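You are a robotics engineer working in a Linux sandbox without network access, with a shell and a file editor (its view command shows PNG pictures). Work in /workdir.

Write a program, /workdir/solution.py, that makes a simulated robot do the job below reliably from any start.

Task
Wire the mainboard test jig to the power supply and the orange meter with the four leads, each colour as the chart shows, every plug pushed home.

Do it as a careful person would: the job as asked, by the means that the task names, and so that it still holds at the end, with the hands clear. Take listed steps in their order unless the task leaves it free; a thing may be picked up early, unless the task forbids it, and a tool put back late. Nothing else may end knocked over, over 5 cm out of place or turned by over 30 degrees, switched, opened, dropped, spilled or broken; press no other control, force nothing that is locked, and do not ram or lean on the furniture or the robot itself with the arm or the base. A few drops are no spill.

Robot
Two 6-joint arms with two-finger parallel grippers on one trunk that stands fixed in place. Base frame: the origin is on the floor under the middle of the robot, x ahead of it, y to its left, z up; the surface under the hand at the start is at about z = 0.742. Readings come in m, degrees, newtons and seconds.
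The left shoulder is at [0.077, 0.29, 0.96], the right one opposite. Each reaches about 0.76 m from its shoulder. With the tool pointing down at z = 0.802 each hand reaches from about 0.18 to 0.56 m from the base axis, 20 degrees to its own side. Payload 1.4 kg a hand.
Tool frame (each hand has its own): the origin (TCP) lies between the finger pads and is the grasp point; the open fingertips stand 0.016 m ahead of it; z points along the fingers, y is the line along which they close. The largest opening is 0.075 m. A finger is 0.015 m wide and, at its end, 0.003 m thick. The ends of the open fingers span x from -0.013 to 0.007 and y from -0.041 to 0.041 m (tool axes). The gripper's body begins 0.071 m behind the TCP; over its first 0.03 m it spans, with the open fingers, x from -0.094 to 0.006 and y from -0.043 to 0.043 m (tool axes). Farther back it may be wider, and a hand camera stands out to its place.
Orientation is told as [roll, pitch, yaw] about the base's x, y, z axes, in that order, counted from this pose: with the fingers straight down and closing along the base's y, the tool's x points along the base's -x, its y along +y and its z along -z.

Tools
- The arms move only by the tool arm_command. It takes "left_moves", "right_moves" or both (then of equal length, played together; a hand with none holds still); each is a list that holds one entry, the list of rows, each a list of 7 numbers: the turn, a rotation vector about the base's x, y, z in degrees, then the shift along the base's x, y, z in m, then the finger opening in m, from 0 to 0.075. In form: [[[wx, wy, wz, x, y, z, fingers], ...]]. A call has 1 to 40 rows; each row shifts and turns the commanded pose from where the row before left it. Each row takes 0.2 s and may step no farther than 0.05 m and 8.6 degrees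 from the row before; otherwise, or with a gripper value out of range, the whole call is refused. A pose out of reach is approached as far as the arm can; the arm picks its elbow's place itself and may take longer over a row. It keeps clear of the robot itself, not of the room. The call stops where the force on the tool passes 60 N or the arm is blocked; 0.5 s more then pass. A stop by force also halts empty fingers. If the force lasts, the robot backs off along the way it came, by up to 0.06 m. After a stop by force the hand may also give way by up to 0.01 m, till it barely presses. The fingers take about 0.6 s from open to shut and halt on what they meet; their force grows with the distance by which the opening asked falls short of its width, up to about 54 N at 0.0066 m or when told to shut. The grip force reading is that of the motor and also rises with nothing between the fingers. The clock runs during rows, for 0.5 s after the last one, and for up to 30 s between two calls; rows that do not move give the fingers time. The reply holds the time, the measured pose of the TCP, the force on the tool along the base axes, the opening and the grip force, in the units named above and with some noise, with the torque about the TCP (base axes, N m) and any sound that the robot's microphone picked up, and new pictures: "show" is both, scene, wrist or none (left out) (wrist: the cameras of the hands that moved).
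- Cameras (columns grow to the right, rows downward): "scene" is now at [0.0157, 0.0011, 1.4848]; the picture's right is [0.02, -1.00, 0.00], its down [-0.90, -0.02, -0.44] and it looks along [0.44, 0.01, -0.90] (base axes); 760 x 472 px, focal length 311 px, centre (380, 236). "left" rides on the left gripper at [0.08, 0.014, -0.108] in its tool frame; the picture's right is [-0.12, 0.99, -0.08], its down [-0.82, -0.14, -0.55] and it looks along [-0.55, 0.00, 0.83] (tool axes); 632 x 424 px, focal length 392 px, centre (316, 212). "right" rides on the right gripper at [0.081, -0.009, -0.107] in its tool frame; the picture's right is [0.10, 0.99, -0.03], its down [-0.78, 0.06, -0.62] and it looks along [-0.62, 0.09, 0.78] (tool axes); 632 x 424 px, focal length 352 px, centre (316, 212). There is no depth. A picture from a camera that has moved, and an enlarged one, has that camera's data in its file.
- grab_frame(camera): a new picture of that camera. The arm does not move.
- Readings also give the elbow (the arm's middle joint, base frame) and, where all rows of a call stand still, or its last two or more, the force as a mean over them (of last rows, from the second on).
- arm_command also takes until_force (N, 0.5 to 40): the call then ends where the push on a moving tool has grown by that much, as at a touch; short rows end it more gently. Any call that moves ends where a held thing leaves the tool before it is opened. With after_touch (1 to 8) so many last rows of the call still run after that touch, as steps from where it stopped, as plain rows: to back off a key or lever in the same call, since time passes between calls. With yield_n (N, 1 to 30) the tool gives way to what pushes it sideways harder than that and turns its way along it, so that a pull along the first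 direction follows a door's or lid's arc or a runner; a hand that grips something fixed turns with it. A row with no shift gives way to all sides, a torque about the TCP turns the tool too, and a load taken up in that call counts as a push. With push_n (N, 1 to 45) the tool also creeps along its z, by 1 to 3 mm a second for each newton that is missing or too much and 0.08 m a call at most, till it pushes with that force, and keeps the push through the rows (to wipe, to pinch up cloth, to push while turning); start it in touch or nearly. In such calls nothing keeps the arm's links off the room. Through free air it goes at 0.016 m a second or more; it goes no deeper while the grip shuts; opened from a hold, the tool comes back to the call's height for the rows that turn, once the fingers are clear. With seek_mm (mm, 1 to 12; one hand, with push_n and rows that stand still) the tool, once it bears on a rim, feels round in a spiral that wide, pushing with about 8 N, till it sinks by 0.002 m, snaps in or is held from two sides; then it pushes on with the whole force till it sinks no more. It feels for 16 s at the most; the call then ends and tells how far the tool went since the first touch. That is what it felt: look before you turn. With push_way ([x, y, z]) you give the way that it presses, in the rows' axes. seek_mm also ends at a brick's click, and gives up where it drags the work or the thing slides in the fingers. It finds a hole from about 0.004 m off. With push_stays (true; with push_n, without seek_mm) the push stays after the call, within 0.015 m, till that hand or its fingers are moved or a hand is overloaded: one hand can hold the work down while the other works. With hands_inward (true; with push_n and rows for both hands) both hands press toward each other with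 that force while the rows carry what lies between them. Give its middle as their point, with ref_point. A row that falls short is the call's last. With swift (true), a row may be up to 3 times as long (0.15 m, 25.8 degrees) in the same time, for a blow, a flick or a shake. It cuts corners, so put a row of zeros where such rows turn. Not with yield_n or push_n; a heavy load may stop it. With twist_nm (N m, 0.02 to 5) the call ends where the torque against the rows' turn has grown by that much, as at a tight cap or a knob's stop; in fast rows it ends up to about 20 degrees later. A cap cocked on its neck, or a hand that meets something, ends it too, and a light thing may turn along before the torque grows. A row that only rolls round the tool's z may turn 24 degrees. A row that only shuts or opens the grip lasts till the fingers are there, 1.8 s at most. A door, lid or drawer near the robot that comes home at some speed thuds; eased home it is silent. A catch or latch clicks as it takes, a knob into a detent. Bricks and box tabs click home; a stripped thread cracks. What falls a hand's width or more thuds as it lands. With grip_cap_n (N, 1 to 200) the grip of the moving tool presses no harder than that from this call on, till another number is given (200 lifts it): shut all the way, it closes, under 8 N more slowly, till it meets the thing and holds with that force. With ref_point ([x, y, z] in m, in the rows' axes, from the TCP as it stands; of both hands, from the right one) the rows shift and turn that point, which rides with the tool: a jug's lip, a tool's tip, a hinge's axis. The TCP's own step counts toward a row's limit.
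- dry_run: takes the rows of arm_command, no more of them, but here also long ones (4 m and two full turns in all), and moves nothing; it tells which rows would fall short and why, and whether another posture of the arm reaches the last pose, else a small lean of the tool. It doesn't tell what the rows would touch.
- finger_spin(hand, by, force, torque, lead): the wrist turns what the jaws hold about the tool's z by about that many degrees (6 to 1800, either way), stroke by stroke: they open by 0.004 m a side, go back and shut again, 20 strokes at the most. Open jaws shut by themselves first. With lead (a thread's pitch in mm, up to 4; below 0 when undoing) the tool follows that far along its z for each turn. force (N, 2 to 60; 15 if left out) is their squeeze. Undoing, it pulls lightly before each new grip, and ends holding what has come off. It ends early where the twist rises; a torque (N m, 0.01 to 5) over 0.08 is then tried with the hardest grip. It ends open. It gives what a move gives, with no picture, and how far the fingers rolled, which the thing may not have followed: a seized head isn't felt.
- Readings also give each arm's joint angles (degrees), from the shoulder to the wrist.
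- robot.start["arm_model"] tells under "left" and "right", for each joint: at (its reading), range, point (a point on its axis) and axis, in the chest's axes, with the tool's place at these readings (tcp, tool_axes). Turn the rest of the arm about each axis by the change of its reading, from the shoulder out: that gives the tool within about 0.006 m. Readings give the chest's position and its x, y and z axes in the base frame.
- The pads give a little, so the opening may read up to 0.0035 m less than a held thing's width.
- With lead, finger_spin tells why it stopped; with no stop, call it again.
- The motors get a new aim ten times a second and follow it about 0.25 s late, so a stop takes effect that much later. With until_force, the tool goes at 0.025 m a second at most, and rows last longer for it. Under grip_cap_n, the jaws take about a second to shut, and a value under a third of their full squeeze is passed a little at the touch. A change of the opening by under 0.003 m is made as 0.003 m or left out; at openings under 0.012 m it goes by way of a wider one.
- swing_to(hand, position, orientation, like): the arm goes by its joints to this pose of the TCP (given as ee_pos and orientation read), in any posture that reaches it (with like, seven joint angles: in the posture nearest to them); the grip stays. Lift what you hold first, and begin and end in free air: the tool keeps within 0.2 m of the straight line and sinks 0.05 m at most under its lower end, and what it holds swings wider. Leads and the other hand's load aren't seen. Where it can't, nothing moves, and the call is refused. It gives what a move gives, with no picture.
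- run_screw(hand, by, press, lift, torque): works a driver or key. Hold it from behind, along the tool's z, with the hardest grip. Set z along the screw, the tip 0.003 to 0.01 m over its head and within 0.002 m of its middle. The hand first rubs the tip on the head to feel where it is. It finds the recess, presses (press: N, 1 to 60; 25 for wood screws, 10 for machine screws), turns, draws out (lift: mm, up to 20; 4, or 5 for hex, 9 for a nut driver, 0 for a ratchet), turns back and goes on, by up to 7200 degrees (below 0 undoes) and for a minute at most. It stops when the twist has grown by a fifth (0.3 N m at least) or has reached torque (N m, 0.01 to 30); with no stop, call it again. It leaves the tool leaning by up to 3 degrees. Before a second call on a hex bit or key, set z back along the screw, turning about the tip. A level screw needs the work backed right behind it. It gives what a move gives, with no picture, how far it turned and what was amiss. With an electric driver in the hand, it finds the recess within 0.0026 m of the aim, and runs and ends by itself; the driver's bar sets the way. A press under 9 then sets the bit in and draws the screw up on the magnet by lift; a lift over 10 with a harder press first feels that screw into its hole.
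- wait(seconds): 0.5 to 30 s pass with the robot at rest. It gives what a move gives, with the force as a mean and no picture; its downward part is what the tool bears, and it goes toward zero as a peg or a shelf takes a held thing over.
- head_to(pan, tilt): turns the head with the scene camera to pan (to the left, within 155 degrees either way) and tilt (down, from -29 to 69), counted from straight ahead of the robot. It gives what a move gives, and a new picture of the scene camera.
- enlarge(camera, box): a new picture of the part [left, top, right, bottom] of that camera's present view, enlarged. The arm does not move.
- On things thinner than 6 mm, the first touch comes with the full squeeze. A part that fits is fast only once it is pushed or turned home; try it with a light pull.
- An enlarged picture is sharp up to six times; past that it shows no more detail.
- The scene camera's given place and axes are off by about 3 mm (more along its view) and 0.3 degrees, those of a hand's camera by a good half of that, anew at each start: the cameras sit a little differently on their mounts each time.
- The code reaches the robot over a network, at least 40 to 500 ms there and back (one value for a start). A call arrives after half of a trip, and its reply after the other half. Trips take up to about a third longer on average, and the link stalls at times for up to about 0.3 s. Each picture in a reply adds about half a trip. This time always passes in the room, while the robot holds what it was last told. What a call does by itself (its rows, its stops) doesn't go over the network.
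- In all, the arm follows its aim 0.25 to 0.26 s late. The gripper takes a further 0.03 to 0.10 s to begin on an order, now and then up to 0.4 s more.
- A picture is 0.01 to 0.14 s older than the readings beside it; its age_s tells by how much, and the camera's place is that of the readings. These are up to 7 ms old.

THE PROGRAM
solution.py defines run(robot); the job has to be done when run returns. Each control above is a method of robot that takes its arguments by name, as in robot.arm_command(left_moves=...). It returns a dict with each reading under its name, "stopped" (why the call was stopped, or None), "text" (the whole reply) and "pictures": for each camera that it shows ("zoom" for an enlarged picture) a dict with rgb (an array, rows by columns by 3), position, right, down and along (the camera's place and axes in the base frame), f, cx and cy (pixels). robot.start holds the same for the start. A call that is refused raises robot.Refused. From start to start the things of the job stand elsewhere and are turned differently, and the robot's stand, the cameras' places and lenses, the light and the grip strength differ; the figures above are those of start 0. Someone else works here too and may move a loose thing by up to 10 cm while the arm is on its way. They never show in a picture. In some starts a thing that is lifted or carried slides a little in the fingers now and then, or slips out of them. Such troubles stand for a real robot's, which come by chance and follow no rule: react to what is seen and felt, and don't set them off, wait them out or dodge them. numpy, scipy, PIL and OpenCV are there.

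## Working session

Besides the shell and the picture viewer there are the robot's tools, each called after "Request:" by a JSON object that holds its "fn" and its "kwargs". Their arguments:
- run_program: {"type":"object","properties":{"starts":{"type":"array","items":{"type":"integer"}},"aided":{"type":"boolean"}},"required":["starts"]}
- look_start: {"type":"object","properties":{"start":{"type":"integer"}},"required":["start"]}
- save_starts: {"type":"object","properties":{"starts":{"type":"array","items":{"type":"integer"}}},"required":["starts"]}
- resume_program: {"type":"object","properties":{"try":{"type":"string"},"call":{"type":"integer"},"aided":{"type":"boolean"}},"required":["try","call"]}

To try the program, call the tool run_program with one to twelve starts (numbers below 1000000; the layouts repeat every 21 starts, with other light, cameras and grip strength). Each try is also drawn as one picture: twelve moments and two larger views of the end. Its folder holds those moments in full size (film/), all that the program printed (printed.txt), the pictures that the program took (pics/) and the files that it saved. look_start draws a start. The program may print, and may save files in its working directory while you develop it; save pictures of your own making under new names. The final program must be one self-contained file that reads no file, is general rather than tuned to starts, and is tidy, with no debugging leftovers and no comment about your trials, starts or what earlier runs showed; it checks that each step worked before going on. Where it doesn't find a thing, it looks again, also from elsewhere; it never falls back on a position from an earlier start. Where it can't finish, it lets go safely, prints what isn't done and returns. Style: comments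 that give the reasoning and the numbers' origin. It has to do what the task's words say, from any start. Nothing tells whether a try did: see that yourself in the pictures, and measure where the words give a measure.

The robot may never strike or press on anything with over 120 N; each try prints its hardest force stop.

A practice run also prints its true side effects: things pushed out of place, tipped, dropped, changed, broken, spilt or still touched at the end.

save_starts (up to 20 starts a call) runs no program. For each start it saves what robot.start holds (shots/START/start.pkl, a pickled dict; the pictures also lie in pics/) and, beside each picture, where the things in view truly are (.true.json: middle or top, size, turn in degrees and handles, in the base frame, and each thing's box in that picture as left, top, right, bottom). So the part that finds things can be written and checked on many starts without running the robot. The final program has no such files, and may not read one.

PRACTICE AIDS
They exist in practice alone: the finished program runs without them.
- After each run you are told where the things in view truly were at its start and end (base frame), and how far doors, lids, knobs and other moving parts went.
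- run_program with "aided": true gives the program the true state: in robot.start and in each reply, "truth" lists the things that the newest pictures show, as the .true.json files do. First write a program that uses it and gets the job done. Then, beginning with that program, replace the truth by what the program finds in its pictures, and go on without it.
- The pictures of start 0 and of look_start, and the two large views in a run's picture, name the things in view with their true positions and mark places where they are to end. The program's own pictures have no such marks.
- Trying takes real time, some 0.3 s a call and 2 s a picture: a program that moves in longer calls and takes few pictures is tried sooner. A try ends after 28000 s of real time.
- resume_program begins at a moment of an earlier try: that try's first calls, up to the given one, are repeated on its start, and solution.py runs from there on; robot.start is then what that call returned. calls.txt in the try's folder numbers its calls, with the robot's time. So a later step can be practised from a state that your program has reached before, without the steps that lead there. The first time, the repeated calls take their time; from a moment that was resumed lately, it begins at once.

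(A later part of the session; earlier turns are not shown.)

```bash
cd /workdir && cat src/i_skill.py
```

```text
# ---------------------------------------------------------------- handling

PLUG_READS, CABLE_READS = (9 * MM, 13 * MM), (0.4 * MM, 5 * MM)       # the finger openings that go with a good grip
BEND = 0.2      # mm per N by which a pin that is pressed against something stays behind where the motors read it


def descend(pilot, grasp, lowest):
    """Lower the hand to a height over the grasp, or until it is held up; returns the height that it has come to."""
    arm = pilot.arm
    pilot.hop(arm.reach(grasp.moved(HOVER * UP)))
    arm.approach([grasp.moved(height * MM * UP) for height in (42, 30, 21, 15)])
    for aim in np.arange(11 * MM, lowest - MM, -3 * MM):
        arm.press([grasp.moved(aim * UP)])
        height = (arm.frame().origin - grasp.origin)[2]
        if height > aim + 2 * MM:
            break
    print('  touch', round(aim * 1e3), ((arm.frame().origin - grasp.origin) * 1e3).round(1), arm.read('wrist_force'))
    arm.press([grasp.moved((height - MM) * UP)])
    return height


def pick(pilot, plug, hold, widths):
    """Take a lead with that hold. The fingertips are set on the bench, which fixes the height of the grip."""
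    arm, grasp = pilot.arm, Frame.level(plug.middle, plug.azimuth) @ hold
    arm.opening = JAW_GAP
    if descend(pilot, grasp, -4 * MM) < 7 * MM:     # they may stand on a cable, but on nothing thicker
        pilot.hold = hold
        arm.grip(0)
    width = arm.read('grip_width')
    print('  grip', width, ((arm.frame().origin - grasp.origin) * 1e3).round(1), arm.read('wrist_force'))
    if not widths[0] < width < widths[1]:
        arm.grip(JAW_GAP)
        pilot.hold = None
    arm.press([grasp.moved(share * HOVER * UP) for share in (0.3, 0.6, 1)])
    if not pilot.hold:
        raise Failed(f'the fingers stayed {width / MM:.1f} mm apart and did not get the {plug.colour} lead')


def lay_down(pilot, place):
    """Lay the held plug on the bench in the pose `place`."""
    grasp = place @ pilot.hold
    descend(pilot, grasp, 2 * MM)
    pilot.arm.grip(JAW_GAP)
    pilot.hold = None
    pilot.arm.press([grasp.moved(share * HOVER * UP) for share in (0.3, 0.6, 1)])


def dangle(pilot, spot):
    """Hold the lead up so that its other plug hangs just above the spot, or as near to that as the arm can."""
    arm, random, count = pilot.arm, pilot.random, 4000
    misses = random.normal(0, 1, (count, 3)) * random.uniform(0, 0.3, (count, 1)) ** 2
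    tops = spot + (LEAD_LENGTH + 0.07) * UP + misses
    pitch, yaw, roll = random.uniform([30, -50, -110], [140, 50, 110], (count, 3)).T * DEG
    tool = arm.chain(np.c_[azimuth_of(tops - arm.foot), pitch, np.zeros((count, 2)), yaw, roll]).tool
    bend = apply(tool, pilot.hold.local([-0.055, 0, 0]))        # the cable turns down this far behind the held plug
    q = arm.solve(tool, tops - bend)
    cost = 30 * norm(misses) + 15 * bend[:, 2] + 0.4 * norm((q - arm.q)[:, 4:])
    cost += 200 * np.maximum(0.03 - pilot.room(q, PLUG_WIDTH), 0)
    best = cost.argmin()
    print('  dangle', pilot.bench.frame.local(spot)[:2].round(2), misses[best].round(2), bend[best].round(2), np.degrees(q[best]).round())
    pilot.go(q[best])


def sight_socket(insertion, name):
    """The socket's hole as the hand camera sees it, from a pose as near to the insertion's as shows it well."""
    pilot = insertion.pilot
    arm, bench, socket = pilot.arm, pilot.bench, pilot.bench.sockets[name]
    turns = pilot.random.normal(0, 1, (3000, 3)) * pilot.random.uniform(0, 0.9, (3000, 1))
    tool = Rotation.from_rotvec(turns).as_matrix() @ (insertion.pin @ insertion.hold).axes
    # 21 degrees off the tool's axis and 8 to one side, the view passes both the picture's edge and the held plug.
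    aside = pilot.random.choice([-8, 8], len(tool)) * DEG
    sight = turn([0, 1, 0], -21 * DEG) @ turn([1, 0, 0], aside) @ UP
    distance = pilot.random.uniform(0.16, 0.26, len(tool))
    q = arm.solve(tool, socket.panel.origin - apply(tool, arm.mount.origin * [1, 0, 1] + distance[:, None] * sight))
    squareness = -apply(tool, sight) @ socket.panel.axes[:, 2]
    cost = norm(turns) + 2 * distance + 10 * np.maximum(0.45 - squareness, 0) - 0.5 * squareness
    cost += 100 * np.maximum(0.012 - pilot.room(q, PLUG_WIDTH), 0)
    patch = Patch(socket.panel, (-0.02, 0.02), (-0.02, 0.02), 0.4 * MM)
    for _ in range(2):
        best = cost.argmin()
        pilot.go(q[best])
        views = arm.look(socket.panel.origin, 1200)
        for ring in find_rings(views, patch, bench.scale * RING_RADIUS):
            miss, ray = ring.point - socket.panel.origin, unit(ring.point - views[0].frame.origin)
            print('  ring', ring.colour, round(ring.score, 2), (miss * 1e3).round(1), ((miss - ray * (miss @ ray)) * 1e3).round(1))
            if ring.colour == socket.colour and ring.score > 0.45 and norm(miss) < 12 * MM:
                return ring.point - ray * (miss @ ray)      # along the ray the picture tells nothing
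        cost[aside == aside[best]] += 1
    return None


class Pin:
    """The pin of a held plug at its socket.

    Its tip's place is counted in mm from the hole as seen: inward, across the fingers, and the way the fingers point."""

    def __init__(self, insertion, hole, loose):
        self.pilot, self.arm, self.loose = insertion.pilot, insertion.pilot.arm, loose
        self.tip = insertion.hold.local([self.pilot.bench.scale * (PLUG_LENGTH / 2 + PIN_LENGTH), 0, 0])
        self.tool = (insertion.pin @ insertion.hold).axes
        inward = insertion.pin.axes[:, 0]
        across = unit(np.cross(self.tool[:, 2], inward))
        self.hole = Frame(hole, np.transpose([inward, across, np.cross(inward, across)]))
        self.snaps, self.surface = self.arm.link.snaps, 0

    def pose(self, place, roll=0):
        axes = turn(self.hole.axes[:, 0], roll * DEG) @ self.tool
        return Frame(self.hole.world(np.multiply(place, MM)) - axes @ self.tip, axes)

    def place(self):
        return self.hole.local(self.arm.frame().world(self.tip)) / MM

    def press(self, place, inward=0, downward=0, rolls=(0,)):
        force = inward * self.hole.axes[:, 0] - downward * UP
        self.arm.press([self.pose(place, roll) for roll in rolls], force, self.tip)
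        print('    press', np.round(place, 1), inward, round(downward, 1), self.place().round(1), (np.array(self.arm.read('wrist_force')) @ self.hole.axes).round(0))
        return self.place()

    def snapped(self):
        return self.arm.link.snaps > self.snaps

    def sweep(self, lane):
        """Slide the tip over the panel, lightly enough to leave the supply in place; True if the hole catches it.

        The tip slides the way the fingers point, which drives a caught pin in rather than out."""
        self.arm.approach([self.pose([depth, lane, -10]) for depth in (-11, -7)])
        for depth in range(-4, 13, 2):
            self.surface = self.press([depth, lane, -10])[0]
            if depth - self.surface > 2.5:
                break
        else:
            self.press([-15, lane, -10])
            raise Failed('the pin met no panel')
        aim, trail = np.array([self.surface, lane, -10]), []
        while aim[2] < 13:
            place = self.press(aim, 2.5)
            trail.append([place[0], aim[2] - place[2]])
            sunk, held_back = trail[-1] - np.median(trail[:-2] or trail, axis=0)
            if sunk > 1.2 and held_back > 2.5:
                return True
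            aim += [0, 0.5 * (lane - place[1]), 2]
        return False

    def push(self):
        """Push ever harder, twisting to and fro, until the plug snaps in or it is plain that it will not.

        The supply would slide away, so the pin also presses it down on the bench. True if the pin is in the hole."""
        mouth = place = self.place()
        weight, down = 1.0 * self.loose, -UP @ self.hole.axes
        for force in range(4, 37, 2):
            aim = place if self.loose else [place[0], *mouth[1:]]
            place = self.press(aim, force, weight * force, (3, 6, 6, 0, -6, -6, 0))
            load = force * ([1, 0, 0] + weight * down)
            tip = place - BEND * load
            depth, drop = tip[0] - self.surface, (tip - mouth)[1:] @ down[1:]
            missed = drop > 5 or (force > 14 and depth < 3)
            if self.snapped() or missed or depth > 24:
                break
            if depth > 16:      # deeper than the pin is long: the supply slides
                weight *= 1.25
        self.press(place - BEND * load, 1.5)
        return not missed

    def regrip(self):
        """Let the plug straighten itself in case it is wedged, and take it farther back in case the fingers are
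        what has met the panel."""
        place = self.place()
        self.arm.grip(PLUG_WIDTH + 6 * MM)
        self.tip = self.tip + 3 * MM * self.hole.axes[:, 0] @ self.tool
        self.press(place)
        if self.arm.grip(0) < PLUG_READS[0]:
            self.let_go()
            raise Failed('the plug fell out of the socket')

    def let_go(self):
        self.arm.grip(PLUG_WIDTH + 6 * MM)
        self.pilot.hold = None
        hand = self.arm.frame()
        path = self.arm.solve(hand.axes, hand.world(np.outer([5, 12, 20, 30, 45, 60, 80, 100], -MM * UP)))
        free = self.pilot.room(path, self.arm.opening) > -5 * MM
        self.arm.move(path[:2 + np.argmin(np.r_[free[2:], False])])

    def insert(self):
        """True if the plug went home; False if it is left in the socket short of that."""
        self.pilot.hop(self.arm.reach(self.pose([-17, 0, -10])))
        for lane in (0, 2.2, -2.2, 4.4, -4.4):      # a hole catches from about 1.7 mm off
            if (self.sweep(lane) and self.push()) or self.snapped():
                break
            self.press([-15, *self.place()[1:]])
        else:
            raise Failed('the pin did not find the hole')
        for _ in range(2):
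            if not self.snapped():
                self.regrip()
                self.surface = self.place()[0] - 10
                self.push()
        self.let_go()
        return self.snapped()
```

```bash
cd /workdir && cat src/d_see.py src/e_bench.py
```

```text
# ---------------------------------------------------------------- finding things in pictures

# Colours of the leads, as multiples of the grey mat's red, green and blue.
LEAD_COLOURS = {'red': (1.3, 0.38, 0.35), 'black': (0.31, 0.3, 0.3),
                'blue': (0.38, 0.68, 1.35), 'yellow': (1.5, 1.25, 0.24)}

Ring = namedtuple('Ring', 'point score colour')


def disc(diameter):
    return cv2.getStructuringElement(cv2.MORPH_ELLIPSE, (int(diameter) | 1,) * 2)


def opened(mask, diameter):
    return cv2.morphologyEx(np.uint8(mask), cv2.MORPH_OPEN, disc(diameter)) > 0


def grown(mask, diameter):
    return cv2.dilate(np.uint8(mask), disc(diameter)) > 0


def largest_part(mask):
    labels, count = ndimage.label(mask)
    return labels == 1 + np.argmax(np.bincount(labels.ravel())[1:]) if count else mask


def pixels_of(mask):
    return np.argwhere(mask)[:, ::-1]


def peaks(score, least, spacing):
    """Local maxima of a score image as (column, row), the highest first."""
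    score = np.float32(score)
    found = pixels_of((score > least) & (score == cv2.dilate(score, disc(2 * spacing))))
    return found[np.argsort(-score[found[:, 1], found[:, 0]])]


def colour_name(rgb):
    """The nearest printed colour; black, grey and white are all 'plain'."""
    if np.ptp(rgb) < 0.3 * (max(rgb) + 20):
        return 'plain'
    hue = cv2.cvtColor(np.float32([[rgb]]), cv2.COLOR_RGB2HSV)[0, 0, 0]
    hues = {'red': 0, 'yellow': 48, 'green': 135, 'blue': 220}
    return min(hues, key=lambda name: abs(wrapped((hue - hues[name]) * DEG)))


def find_rings(views, patch, radius):
    """Sockets and printed rings: places where the colour depends mostly on the distance from the middle."""
    image = np.float32(rectify(views, patch))
    reach = round(1.2 * radius / patch.pitch)
    distance = np.hypot(*np.mgrid[-reach - 1:reach + 2, -reach - 1:reach + 2])
    circles = np.maximum(1 - np.abs(distance - np.arange(reach + 1)[:, None, None]), 0)
    circles /= circles.sum()

    def power(kernel):
        return (cv2.filter2D(image, -1, kernel) ** 2).sum(-1) / kernel.sum()

    flat = power(circles.sum(0))
    variance = cv2.filter2D((image ** 2).sum(-1), -1, circles.sum(0)) - flat
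    score = (sum(power(circle) for circle in circles) - flat) / (variance + 60)     # 60: the cameras' grain
    rings = []
    for pixel in peaks(score, 0.35, reach)[:80]:
        before, after = sample(score, pixel - np.eye(2)), sample(score, pixel + np.eye(2))
        top = score[pixel[1], pixel[0]]
        middle = pixel + (after - before) / (2 * (2 * top - before - after) + 1e-9)     # the parabola's vertex
        band = middle + 0.76 * radius / patch.pitch * heading(np.arange(16) * np.pi / 8)[:, :2]
        rgb = [np.median(sample(image[..., channel], band)) for channel in range(3)]
        rings.append(Ring(patch.world(middle), top, colour_name(rgb)))
    return rings


def find_row(rings, offsets, colours, rightward):
    """The rings, from left to right, that stand in a row with about these offsets and have these colours."""
    points, rows = np.array([ring.point for ring in rings]), []
    for first, last in itertools.permutations(points, 2):
        if (last - first) @ rightward > 0 and abs(norm(last - first) / np.ptp(offsets) - 1) < 0.12:
            expected = first + np.outer((offsets - offsets[0]) / np.ptp(offsets), last - first)
            misses = norm(expected[:, None] - points)
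            row = [rings[i] for i in misses.argmin(1)]
            if misses.min(1).max() < 3 * MM and sorted(ring.colour for ring in row) == sorted(colours):
                rows.append(row)
    return max(rows, key=lambda row: sum(ring.score for ring in row), default=None)


def misfit(image, colour, darkest, brightest):
    """Each pixel's distance from a colour that may be lit more or less brightly."""
    colour = np.float32(colour)
    shade = np.clip((image * colour).sum(-1) / ((colour ** 2).sum(-1) + 1e-6), darkest, brightest)
    return norm(image - shade[..., None] * colour)


def lead_maps(image, mat):
    """For each lead colour, how surely (0 to 1) each pixel has it rather than another's or the background's."""
    small = cv2.medianBlur(cv2.resize(image, None, fx=0.25, fy=0.25, interpolation=cv2.INTER_AREA), 15)
    background = np.float32(cv2.resize(small, image.shape[1::-1]) / mat)
    image = np.float32(cv2.GaussianBlur(image, (0, 0), 0.6) / mat)
    misfits = {name: misfit(image, colour, 0.5, 1.3) for name, colour in LEAD_COLOURS.items()}
    misfits['background'] = np.minimum(misfit(image, background, 0.7, 1.1), misfit(image, (1, 1, 1), 0.75, 2))
    maps = {}
    for name in LEAD_COLOURS:
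        others = np.min([value for other, value in misfits.items() if other != name], axis=0)
        maps[name] = np.clip(0.5 + (others - misfits[name] - 0.04) / (others + misfits[name] + 0.04), 0, 1)
    return maps


def beyond_polygon(places, corners):
    """About how far each place lies outside a convex polygon; negative inside."""
    normals = unit((np.roll(corners, 1, axis=0) - corners)[:, ::-1] * [1, -1])
    normals *= np.where((normals * (corners - corners.mean(0))).sum(1) < 0, -1, 1)[:, None]
    return (places @ normals.T - (corners * normals).sum(1)).max(1)


def outline_weights(places, outside, blur):
    """Weights that take the mean just inside an outline less the mean just outside it."""
    weights = -outside * np.exp(-0.5 * (outside / blur) ** 2)
    weights /= np.where(weights > 0, weights[weights > 0].sum(), -weights[weights < 0].sum())
    return places[np.abs(outside) < 3 * blur], weights[np.abs(outside) < 3 * blur]


def fit_shape(image, patch, shape, points, azimuths):
    """The level pose near the given candidates at which a shape's weighted samples of the image sum highest.

    `shape` gives sample places and weights for an azimuth. Returns the score, the place and the azimuth."""
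    def score(point, azimuth):
        places, weights = shape(azimuth)
        return sample(image, patch.pixel(point[..., None, :] + places @ turn(UP, azimuth)[:, :2].T)) @ weights

    scores = np.array([score(points, azimuth) for azimuth in azimuths])
    a, p = np.unravel_index(scores.argmax(), scores.shape)

    def pose(x):
        return points[p] + [x[0] * MM, x[1] * MM, 0], azimuths[a] + x[2] * 2 * DEG

    best = minimize(lambda x: -score(*pose(x)), np.zeros(3), method='Nelder-Mead',
                    options={'initial_simplex': np.eye(4, 3), 'xatol': 0.05})
    return -best.fun, *pose(best.x)


def trace(toll, start, end=None):
    """The pixels of the cheapest way through an image of tolls, on which a cable costs 1 and all else more.

    Without an end, the way leads to where it has gained the most by following the cable."""
    index = np.arange(toll.size).reshape(toll.shape)
    steps = [(index[:, :-1], index[:, 1:], 1), (index[:-1], index[1:], 1),
             (index[:-1, :-1], index[1:, 1:], 2 ** 0.5), (index[:-1, 1:], index[1:, :-1], 2 ** 0.5)]
    here, there, length = np.hstack([np.reshape(np.broadcast_arrays(*step), (3, -1)) for step in steps])
    here, there = here.astype(int), there.astype(int)
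    graph = sparse.csr_matrix((length * (toll.flat[here] + toll.flat[there]) / 2, (here, there)), (toll.size,) * 2)

    def node(pixel):
        return np.ravel_multi_index(np.int32(pixel[::-1] + 0.5), toll.shape, mode='clip')

    costs, previous = dijkstra(graph, directed=False, indices=node(start), return_predecessors=True)
    if end is None:
        gains = 4 * norm(pixels_of(toll > 0) - start) - costs
        way = [np.where(toll.ravel() < 2, gains, -np.inf).argmax()]
    else:
        way = [node(end)]
    while previous[way[-1]] >= 0:
        way.append(previous[way[-1]])
    return np.transpose(np.unravel_index(way[::-1], toll.shape))[:, ::-1]


# ---------------------------------------------------------------- the bench

# Sizes of the equipment, measured in rectified pictures. They all vary together by a few percent,
# so each is multiplied by the scale that the length of the jig's row of sockets gives.
JIG_SOCKETS, JIG_HEIGHT = np.array([-103, -44, 44, 103]) * MM, 28 * MM
METER_SOCKETS, METER_HEIGHT = np.array([-26, 0, 26]) * MM, 32 * MM
SUPPLY_SOCKETS, SUPPLY_SOCKET_HEIGHT = np.array([-35.1, 0, 35.1]) * MM, 33 * MM
SUPPLY_SIZE, SUPPLY_RIM = np.array([112, 145, 126]) * MM, 2 * MM       # the panel stands out of the blue case by its rim
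RING_RADIUS = 8.5 * MM
PLUG_WIDTH, PLUG_LENGTH, PIN_LENGTH, SLEEVE_LENGTH = 12 * MM, 29 * MM, 16 * MM, 10 * MM
LEAD_LENGTH = 0.465         # between the middles of its plugs; the one size that does not vary
ARCH_HEIGHT = 0.13          # how high a cable rises from a plug that stands in the jig or the meter

# The sockets from left to right, on the bench as on the chart.
SOCKET_NAMES = ['supply -', 'supply EARTH', 'supply +', 'jig 19 V', 'jig GND', 'jig REF', 'jig TEST',
                'meter A', 'meter COM', 'meter V']

BASE = Frame(np.zeros(3), np.eye(3))
BASE_PLATE = Box(BASE, [-0.1, -0.43, 0.75], [0.16, 0.43, 0.87])      # the robot's, on which both arms stand
MAT = Box(BASE, [-0.41, -0.25, -1], [0.41, -0.03, 1])       # its part in front of the devices, in the bench's frame

Socket = namedtuple('Socket', 'panel colour')       # the panel's origin is the hole, its z points out of it
# A plug that lies on the bench: the middle of its body, the heading of its pin, and how clearly it shows.
Plug = namedtuple('Plug', 'colour middle azimuth score')


class Bench:
    """What the scene camera has found.

    `frame` lies on the bench top under the middle of the jig's sockets: x runs along them to the
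    right, y toward the wall."""

    def __init__(self, link):
        self.link = link
        self.height = 0.742         # good to about 0.01 m; calibrating an arm measures it
        self.sockets, self.wired, self.plugs = {}, {}, []

    def photograph(self, points, focal=1150, pan=0):
        """Views that show the points; a focal length of 1150 px resolves 0.75 mm on the bench."""
        whole = View(self.link.call('head_to', pan=pan, tilt=58)['pictures']['scene'])
        return self.link.enlarge('scene', whole, points, focal)

    def find_fixtures(self, views):
        """Locate the jig and the meter, which are screwed down, and the chart behind the jig."""
        ahead = Frame.level([0, 0, self.height + JIG_HEIGHT], -90 * DEG)
        rings = find_rings(views, Patch(ahead, (-0.6, 0.6), (0.2, 0.8), 0.8 * MM), RING_RADIUS)
        jig = find_row(rings, JIG_SOCKETS, ['red', 'plain', 'blue', 'yellow'], ahead.axes[:, 0])
        meter = find_row(rings, METER_SOCKETS, ['plain', 'plain', 'red'], ahead.axes[:, 0])
        if not (jig and meter):
            raise Failed('the sockets of the jig and the meter were not found')
        self.eye = views[0].frame.origin
        row = jig[-1].point - jig[0].point
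        self.scale = norm(row) / np.ptp(JIG_SOCKETS)
        for name, ring in zip(SOCKET_NAMES[3:], jig + meter):
            top = self.height + self.scale * (JIG_HEIGHT if 'jig' in name else METER_HEIGHT)
            point = pierce(self.eye, ring.point - self.eye, Frame.level(top * UP, 0))
            self.sockets[name] = Socket(Frame.level(point, azimuth_of(row)), ring.colour)
        middle = np.mean([self.sockets[name].panel.origin for name in SOCKET_NAMES[3:7]], axis=0)
        self.frame = Frame.level(np.r_[middle[:2], self.height], azimuth_of(row))
        # The chart, 0.42 m wide, leans against the wall by about 7 degrees.
        leaning = Frame(self.frame.world([0, 0.126, 0]), self.frame.axes @ turn([1, 0, 0], 82.5 * DEG))
        self.chart = Patch(leaning, (-0.21, 0.21), (0.05, 0.34), 0.7 * MM)

    def plane(self, height):
        return Frame(self.frame.world(height * UP), self.frame.axes)

    def read_chart(self, views):
        """The lead colour for each socket that gets one: the colour of the line below its ring on the chart."""
        rings = find_rings(views, self.chart, 9.5 * MM)
        level = np.median([ring.point[2] for ring in rings[:len(SOCKET_NAMES)]] or [0])
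        rings = [ring for ring in rings if abs(ring.point[2] - level) < 5 * MM and ring.score > 0.6]
        rings.sort(key=lambda ring: self.frame.local(ring.point)[0])
        if [ring.colour for ring in rings[3:]] != [self.sockets[name].colour for name in SOCKET_NAMES[3:]]:
            raise Failed("the chart's rings do not match the sockets")
        self.supply_colours = [ring.colour for ring in rings[:3]]
        image = cv2.medianBlur(rectify(views, self.chart), 3)
        paper = np.median(image)
        wiring = {}
        for name, ring in zip(SOCKET_NAMES, rings):
            column, row = np.round(self.chart.pixel(ring.point) + [0, 35 * MM / self.chart.pitch]).astype(int)
            colour = 'black' if image[row, column].max() < 0.45 * paper else colour_name(image[row, column] * 1.0)
            if colour in LEAD_COLOURS:
                wiring[name] = colour
        if sorted(wiring.values()) != sorted(2 * list(LEAD_COLOURS)):
            raise Failed('the chart does not show two ends for each lead')
        return wiring

    def find_supply(self, views):
        """Fit the outline of the supply's blue case. `supply` lies under the middle of its front panel, y into the case."""
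        width, depth, height = self.scale * SUPPLY_SIZE
        patch = Patch(self.plane(height / 2), (-0.6, 0.05), (-0.28, 0.26), MM)
        image = np.float32(cv2.GaussianBlur(rectify(views, patch), (0, 0), 1) / self.mat)
        # Hue is used because shade changes it little: 0 for the mat, 0.2 for the case, 0.55 for lead and mainboard.
        blueness = (image[..., 2] - image[..., 0]) / (image[..., 2] + image[..., 0] + 0.05)
        blueness[(blueness > 0.36) | (image[..., 0] > 0.8)] = 0
        case = largest_part(opened(blueness > 0.09, 21))
        if not case.any():
            raise Failed('the supply was not found')
        likeness = np.clip(2 * blueness / np.median(blueness[case]) - 0.5, 0, 1)
        corners = Box(BASE, [-width / 2, SUPPLY_RIM - depth / 2, -height / 2],
                      [width / 2, depth / 2 - SUPPLY_RIM, height / 2]).corners()
        top, walls = [1, 3, 7, 5], [[0, 1, 3, 2], [4, 5, 7, 6], [2, 3, 7, 6]]      # left, right and back

        def shape(azimuth):
            eye = Frame.level(middle, azimuth).local(self.eye)
            outline = pierce(eye, corners - eye, BASE)[:, :2]
            places = np.transpose(grid(*[np.arange(-0.16, 0.16, 0.7 * blur)] * 2))
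            outside = beyond_polygon(places, outline[top])
            for wall in walls:
                centre, beyond = corners[wall].mean(0), beyond_polygon(places, outline[wall])
                facing = unit(centre) @ unit(eye - centre)
                # Walls help the rough search only, and not at a grazing angle, where they mirror the room.
                if facing > 0.3 and blur > 5 * MM:
                    outside = np.minimum(outside, beyond)
                elif facing > 0:
                    outside[beyond < 0] = 1
            return outline_weights(places, outside, blur)

        middle = patch.world(pixels_of(case).mean(0))
        azimuths = azimuth_of(self.frame.axes[:, 0]) + np.arange(-100, 101, 5) * DEG
        for blur in (10 * MM, 5 * MM, 3 * MM):
            near = middle + np.transpose(grid(*[np.arange(-6, 7) * blur] * 2, [0]))
            score, middle, *azimuths = fit_shape(likeness, patch, shape, near, azimuths)
        self.sscore = score
        if score < 0.5:
            raise Failed("the supply's outline was not found")
        self.supply = Frame.level(middle, azimuths[0]) @ Frame.level([0, -depth / 2, -height / 2], 0)
        for name, offset, colour in zip(SOCKET_NAMES, SUPPLY_SOCKETS, self.supply_colours):
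            hole = self.supply.world(self.scale * np.array([offset, 0, SUPPLY_SOCKET_HEIGHT]))
            self.sockets[name] = Socket(Frame(hole, self.supply.axes @ turn([1, 0, 0], 90 * DEG)), colour)

    def devices(self):
        """Boxes round the three devices, their knobs and the plugs that are in."""
        meter = Frame(np.r_[self.sockets['meter COM'].panel.origin[:2], self.height], self.frame.axes)
        width, depth, height = SUPPLY_SIZE / MM
        boxes = [(self.frame, [-150, -31, 0], [150, 100, JIG_HEIGHT / MM]),
                 (self.frame, [-110, 30, 0], [115, 104, 42]),                   # the mainboard
                 (self.frame, [-166, 30, 0], [166, 60, 6]),                     # the mounting tabs
                 (meter, [-47, -25, 0], [47, 130, METER_HEIGHT / MM]),
                 (meter, [-22, 28, 0], [22, 74, 48]),                           # the range dial
                 (meter, [-68, 40, 0], [68, 70, 6]),
                 (self.supply, [-width / 2, 0, 0], [width / 2, depth, height]),
                 (self.supply, [-34, -10, 66], [34, 0, 81])]                    # the knobs
        boxes += [(self.sockets[name].panel, [-7, -7, 0], [7, 7, 40]) for name in self.wired]
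        return [Box(frame, np.multiply(low, self.scale * MM), np.multiply(high, self.scale * MM))
                for frame, low, high in boxes]

    def open_ground(self, patch, eye):
        """Mask of where the bench top is not hidden from `eye` by a device or the robot's base plate."""
        mask = np.uint8(np.abs(self.frame.local(patch.points())[..., 1] + 0.07) < 0.2)
        for box in self.devices() + [BASE_PLATE]:
            corners = box.corners()
            corners[:, 2] = np.minimum(corners[:, 2], eye[2] - 0.03)
            outline = patch.pixel(pierce(eye, corners - eye, patch.frame))
            cv2.fillConvexPoly(mask, cv2.convexHull(np.int32(np.round(outline))), 0)
        return mask

    def find_plugs(self, colour, likeness, patch, eye):
        """The plugs that show in one colour's map, the clearest first."""
        half_length, half_width, sleeve = self.scale * np.array([PLUG_LENGTH / 2, PLUG_WIDTH / 2, SLEEVE_LENGTH])
        places = np.transpose(grid(np.linspace(-1, 1, 41) * (half_length + sleeve), np.linspace(-13, 13, 23) * MM))
        thickness = cv2.GaussianBlur(likeness, (0, 0), 5 * MM / patch.pitch)
        plugs = []
        for pixel in peaks(thickness, 0.45, 15 * MM / patch.pitch)[:12]:
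            near = patch.world(pixel)

            def shape(azimuth):
                # Seen at a slant, the body's sides widen its outline.
                slant = np.abs(Frame.level(eye, azimuth).local(near)[:2]) / (eye[2] - near[2])
                body = (np.abs(places) - [half_length, half_width] - 0.6 * half_width * slant).max(1)
                tail = np.maximum(places[:, 0], np.abs(places[:, 1]) - half_width / 2)
                return outline_weights(places, np.minimum(body, tail), 2.5 * MM)

            around = near + np.transpose(grid(*[np.arange(-6, 7, 3) * MM] * 2, [0]))
            fits = [fit_shape(likeness, patch, shape, around, np.arange(0, 360, 10) * DEG)]
            fits.append(fit_shape(likeness, patch, shape, around, [fits[0][2] + np.pi]))
            score, middle, azimuth = max(fits, key=lambda fit: fit[0])
            plugs.append(Plug(colour, middle, azimuth, score))
        return [plug for plug in sorted(plugs, key=lambda plug: -plug.score) if plug.score > 0.6 and
                not any(other.score > plug.score and norm(other.middle - plug.middle) < 10 * MM for other in plugs)]

    def ground(self):
        """The part of the bench where leads may lie, at the height of a lying plug's axis."""
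        return Patch(self.plane(self.scale * PLUG_WIDTH / 2), (-0.54, 0.52), (-0.28, 0.14), 0.8 * MM)

    def survey(self, views):
        """Locate everything that is loose."""
        patch = self.ground()
        self.mat = np.median(rectify(views, Patch(self.frame, (-0.3, 0.3), (-0.2, -0.06), 3 * MM)), axis=(0, 1))
        self.find_supply(views)
        self.visible = self.open_ground(patch, self.eye)
        self.maps = {colour: self.visible * likeness
                     for colour, likeness in lead_maps(rectify(views, patch), self.mat).items()}
        self.plugs = []
        for colour, likeness in self.maps.items():
            loose = 2 - len(self.anchors(colour))
            if loose:
                self.plugs += self.find_plugs(colour, likeness, patch, self.eye)[:loose] or [self.hidden_plug(colour)]

    def anchors(self, colour):
        """Where the lead's cable leaves those of its plugs that are in."""
        return [self.sockets[name].panel.world((PLUG_LENGTH + SLEEVE_LENGTH) * UP)
                for name in self.wired if self.wired[name] == colour]

    def follow(self, colour, start, end=None):
        """Points along a lead. Where its colour is missing, it rather runs under something than over bare ground."""
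        patch = self.ground()
        cover = cv2.dilate(np.max([*self.maps.values(), 1.0 - self.visible], axis=0), disc(3))
        toll = 1 + 10 * (1 - cv2.GaussianBlur(self.maps[colour], (0, 0), 1)) ** 2 + 30 * (1 - cover)
        ends = [patch.pixel(pierce(self.eye, point - self.eye, patch.frame))
                for point in (start, end) if point is not None]
        return patch.world(ndimage.gaussian_filter1d(trace(toll, *ends) * 1.0, 6, axis=0, mode='nearest'))

    def hidden_plug(self, colour):
        """A stand-in for a plug that does not show: where its cable is last seen."""
        seen = largest_part(opened(self.maps[colour] > 0.6, 3))
        if not seen.any():
            raise Failed(f'the {colour} lead was not found')
        course = self.follow(colour, self.follow(colour, self.ground().world(pixels_of(seen)[0]))[-1])
        for anchor in self.anchors(colour):
            course = course if norm(course[0] - anchor) > norm(course[-1] - anchor) else course[::-1]
        return Plug(colour, course[0], azimuth_of(course[0] - course[:30][-1]), 0)

    def course(self, plug):
        """Points along the cable, from this plug on."""
        others = [other.middle for other in self.plugs if other.colour == plug.colour and other is not plug]
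        return self.follow(plug.colour, plug.middle, *others, *self.anchors(plug.colour))

    def uncovered(self, plug):
        """The points of the cable's course up to where it first runs under another lead."""
        course = self.course(plug)
        pixels = self.ground().pixel(course)
        covered = np.any([sample(self.maps[other], pixels) > 0.7 for other in self.maps if other != plug.colour], axis=0)
        return course[:1 + np.argmax(np.r_[covered, True])]

    def slack(self, colour, points):
        """By how much the lead's loose plug could go beyond the points; the bends at its two ends take 0.055 m."""
        return np.min([LEAD_LENGTH - 0.055 - norm(points - anchor) for anchor in self.anchors(colour)] +
                      [np.ones(len(points))], axis=0)

    def crowding(self, colour, middles, azimuths, width):
        """The area (mm2) of cables and plugs where the fingers would land round things of that colour and width."""
        along, across = grid(np.arange(-22, 17, 2) * MM, np.arange(-18, 19, 2) * MM)
        offsets = np.c_[along, across, 0 * along] @ np.swapaxes(turn(UP, azimuths), -1, -2)
        pixels = self.ground().pixel(middles[..., None, :] + offsets)
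        beside = np.abs(across) > width / 2 + 4 * MM
        return 4 * np.any([(sample(likeness, pixels) > 0.6) & (beside | (other != colour))
                           for other, likeness in self.maps.items()], axis=0).sum(-1)

    def free_ground(self, colour, points):
        """How far the points lie from the other leads and from where the mat ends or is hidden."""
        patch = self.ground()
        free = self.visible & (MAT.distance(self.frame.local(patch.points())) < 0)
        for other, likeness in self.maps.items():
            free &= (likeness < 0.6) | (other == colour)
        return sample(ndimage.distance_transform_edt(free), patch.pixel(points)) * patch.pitch
```

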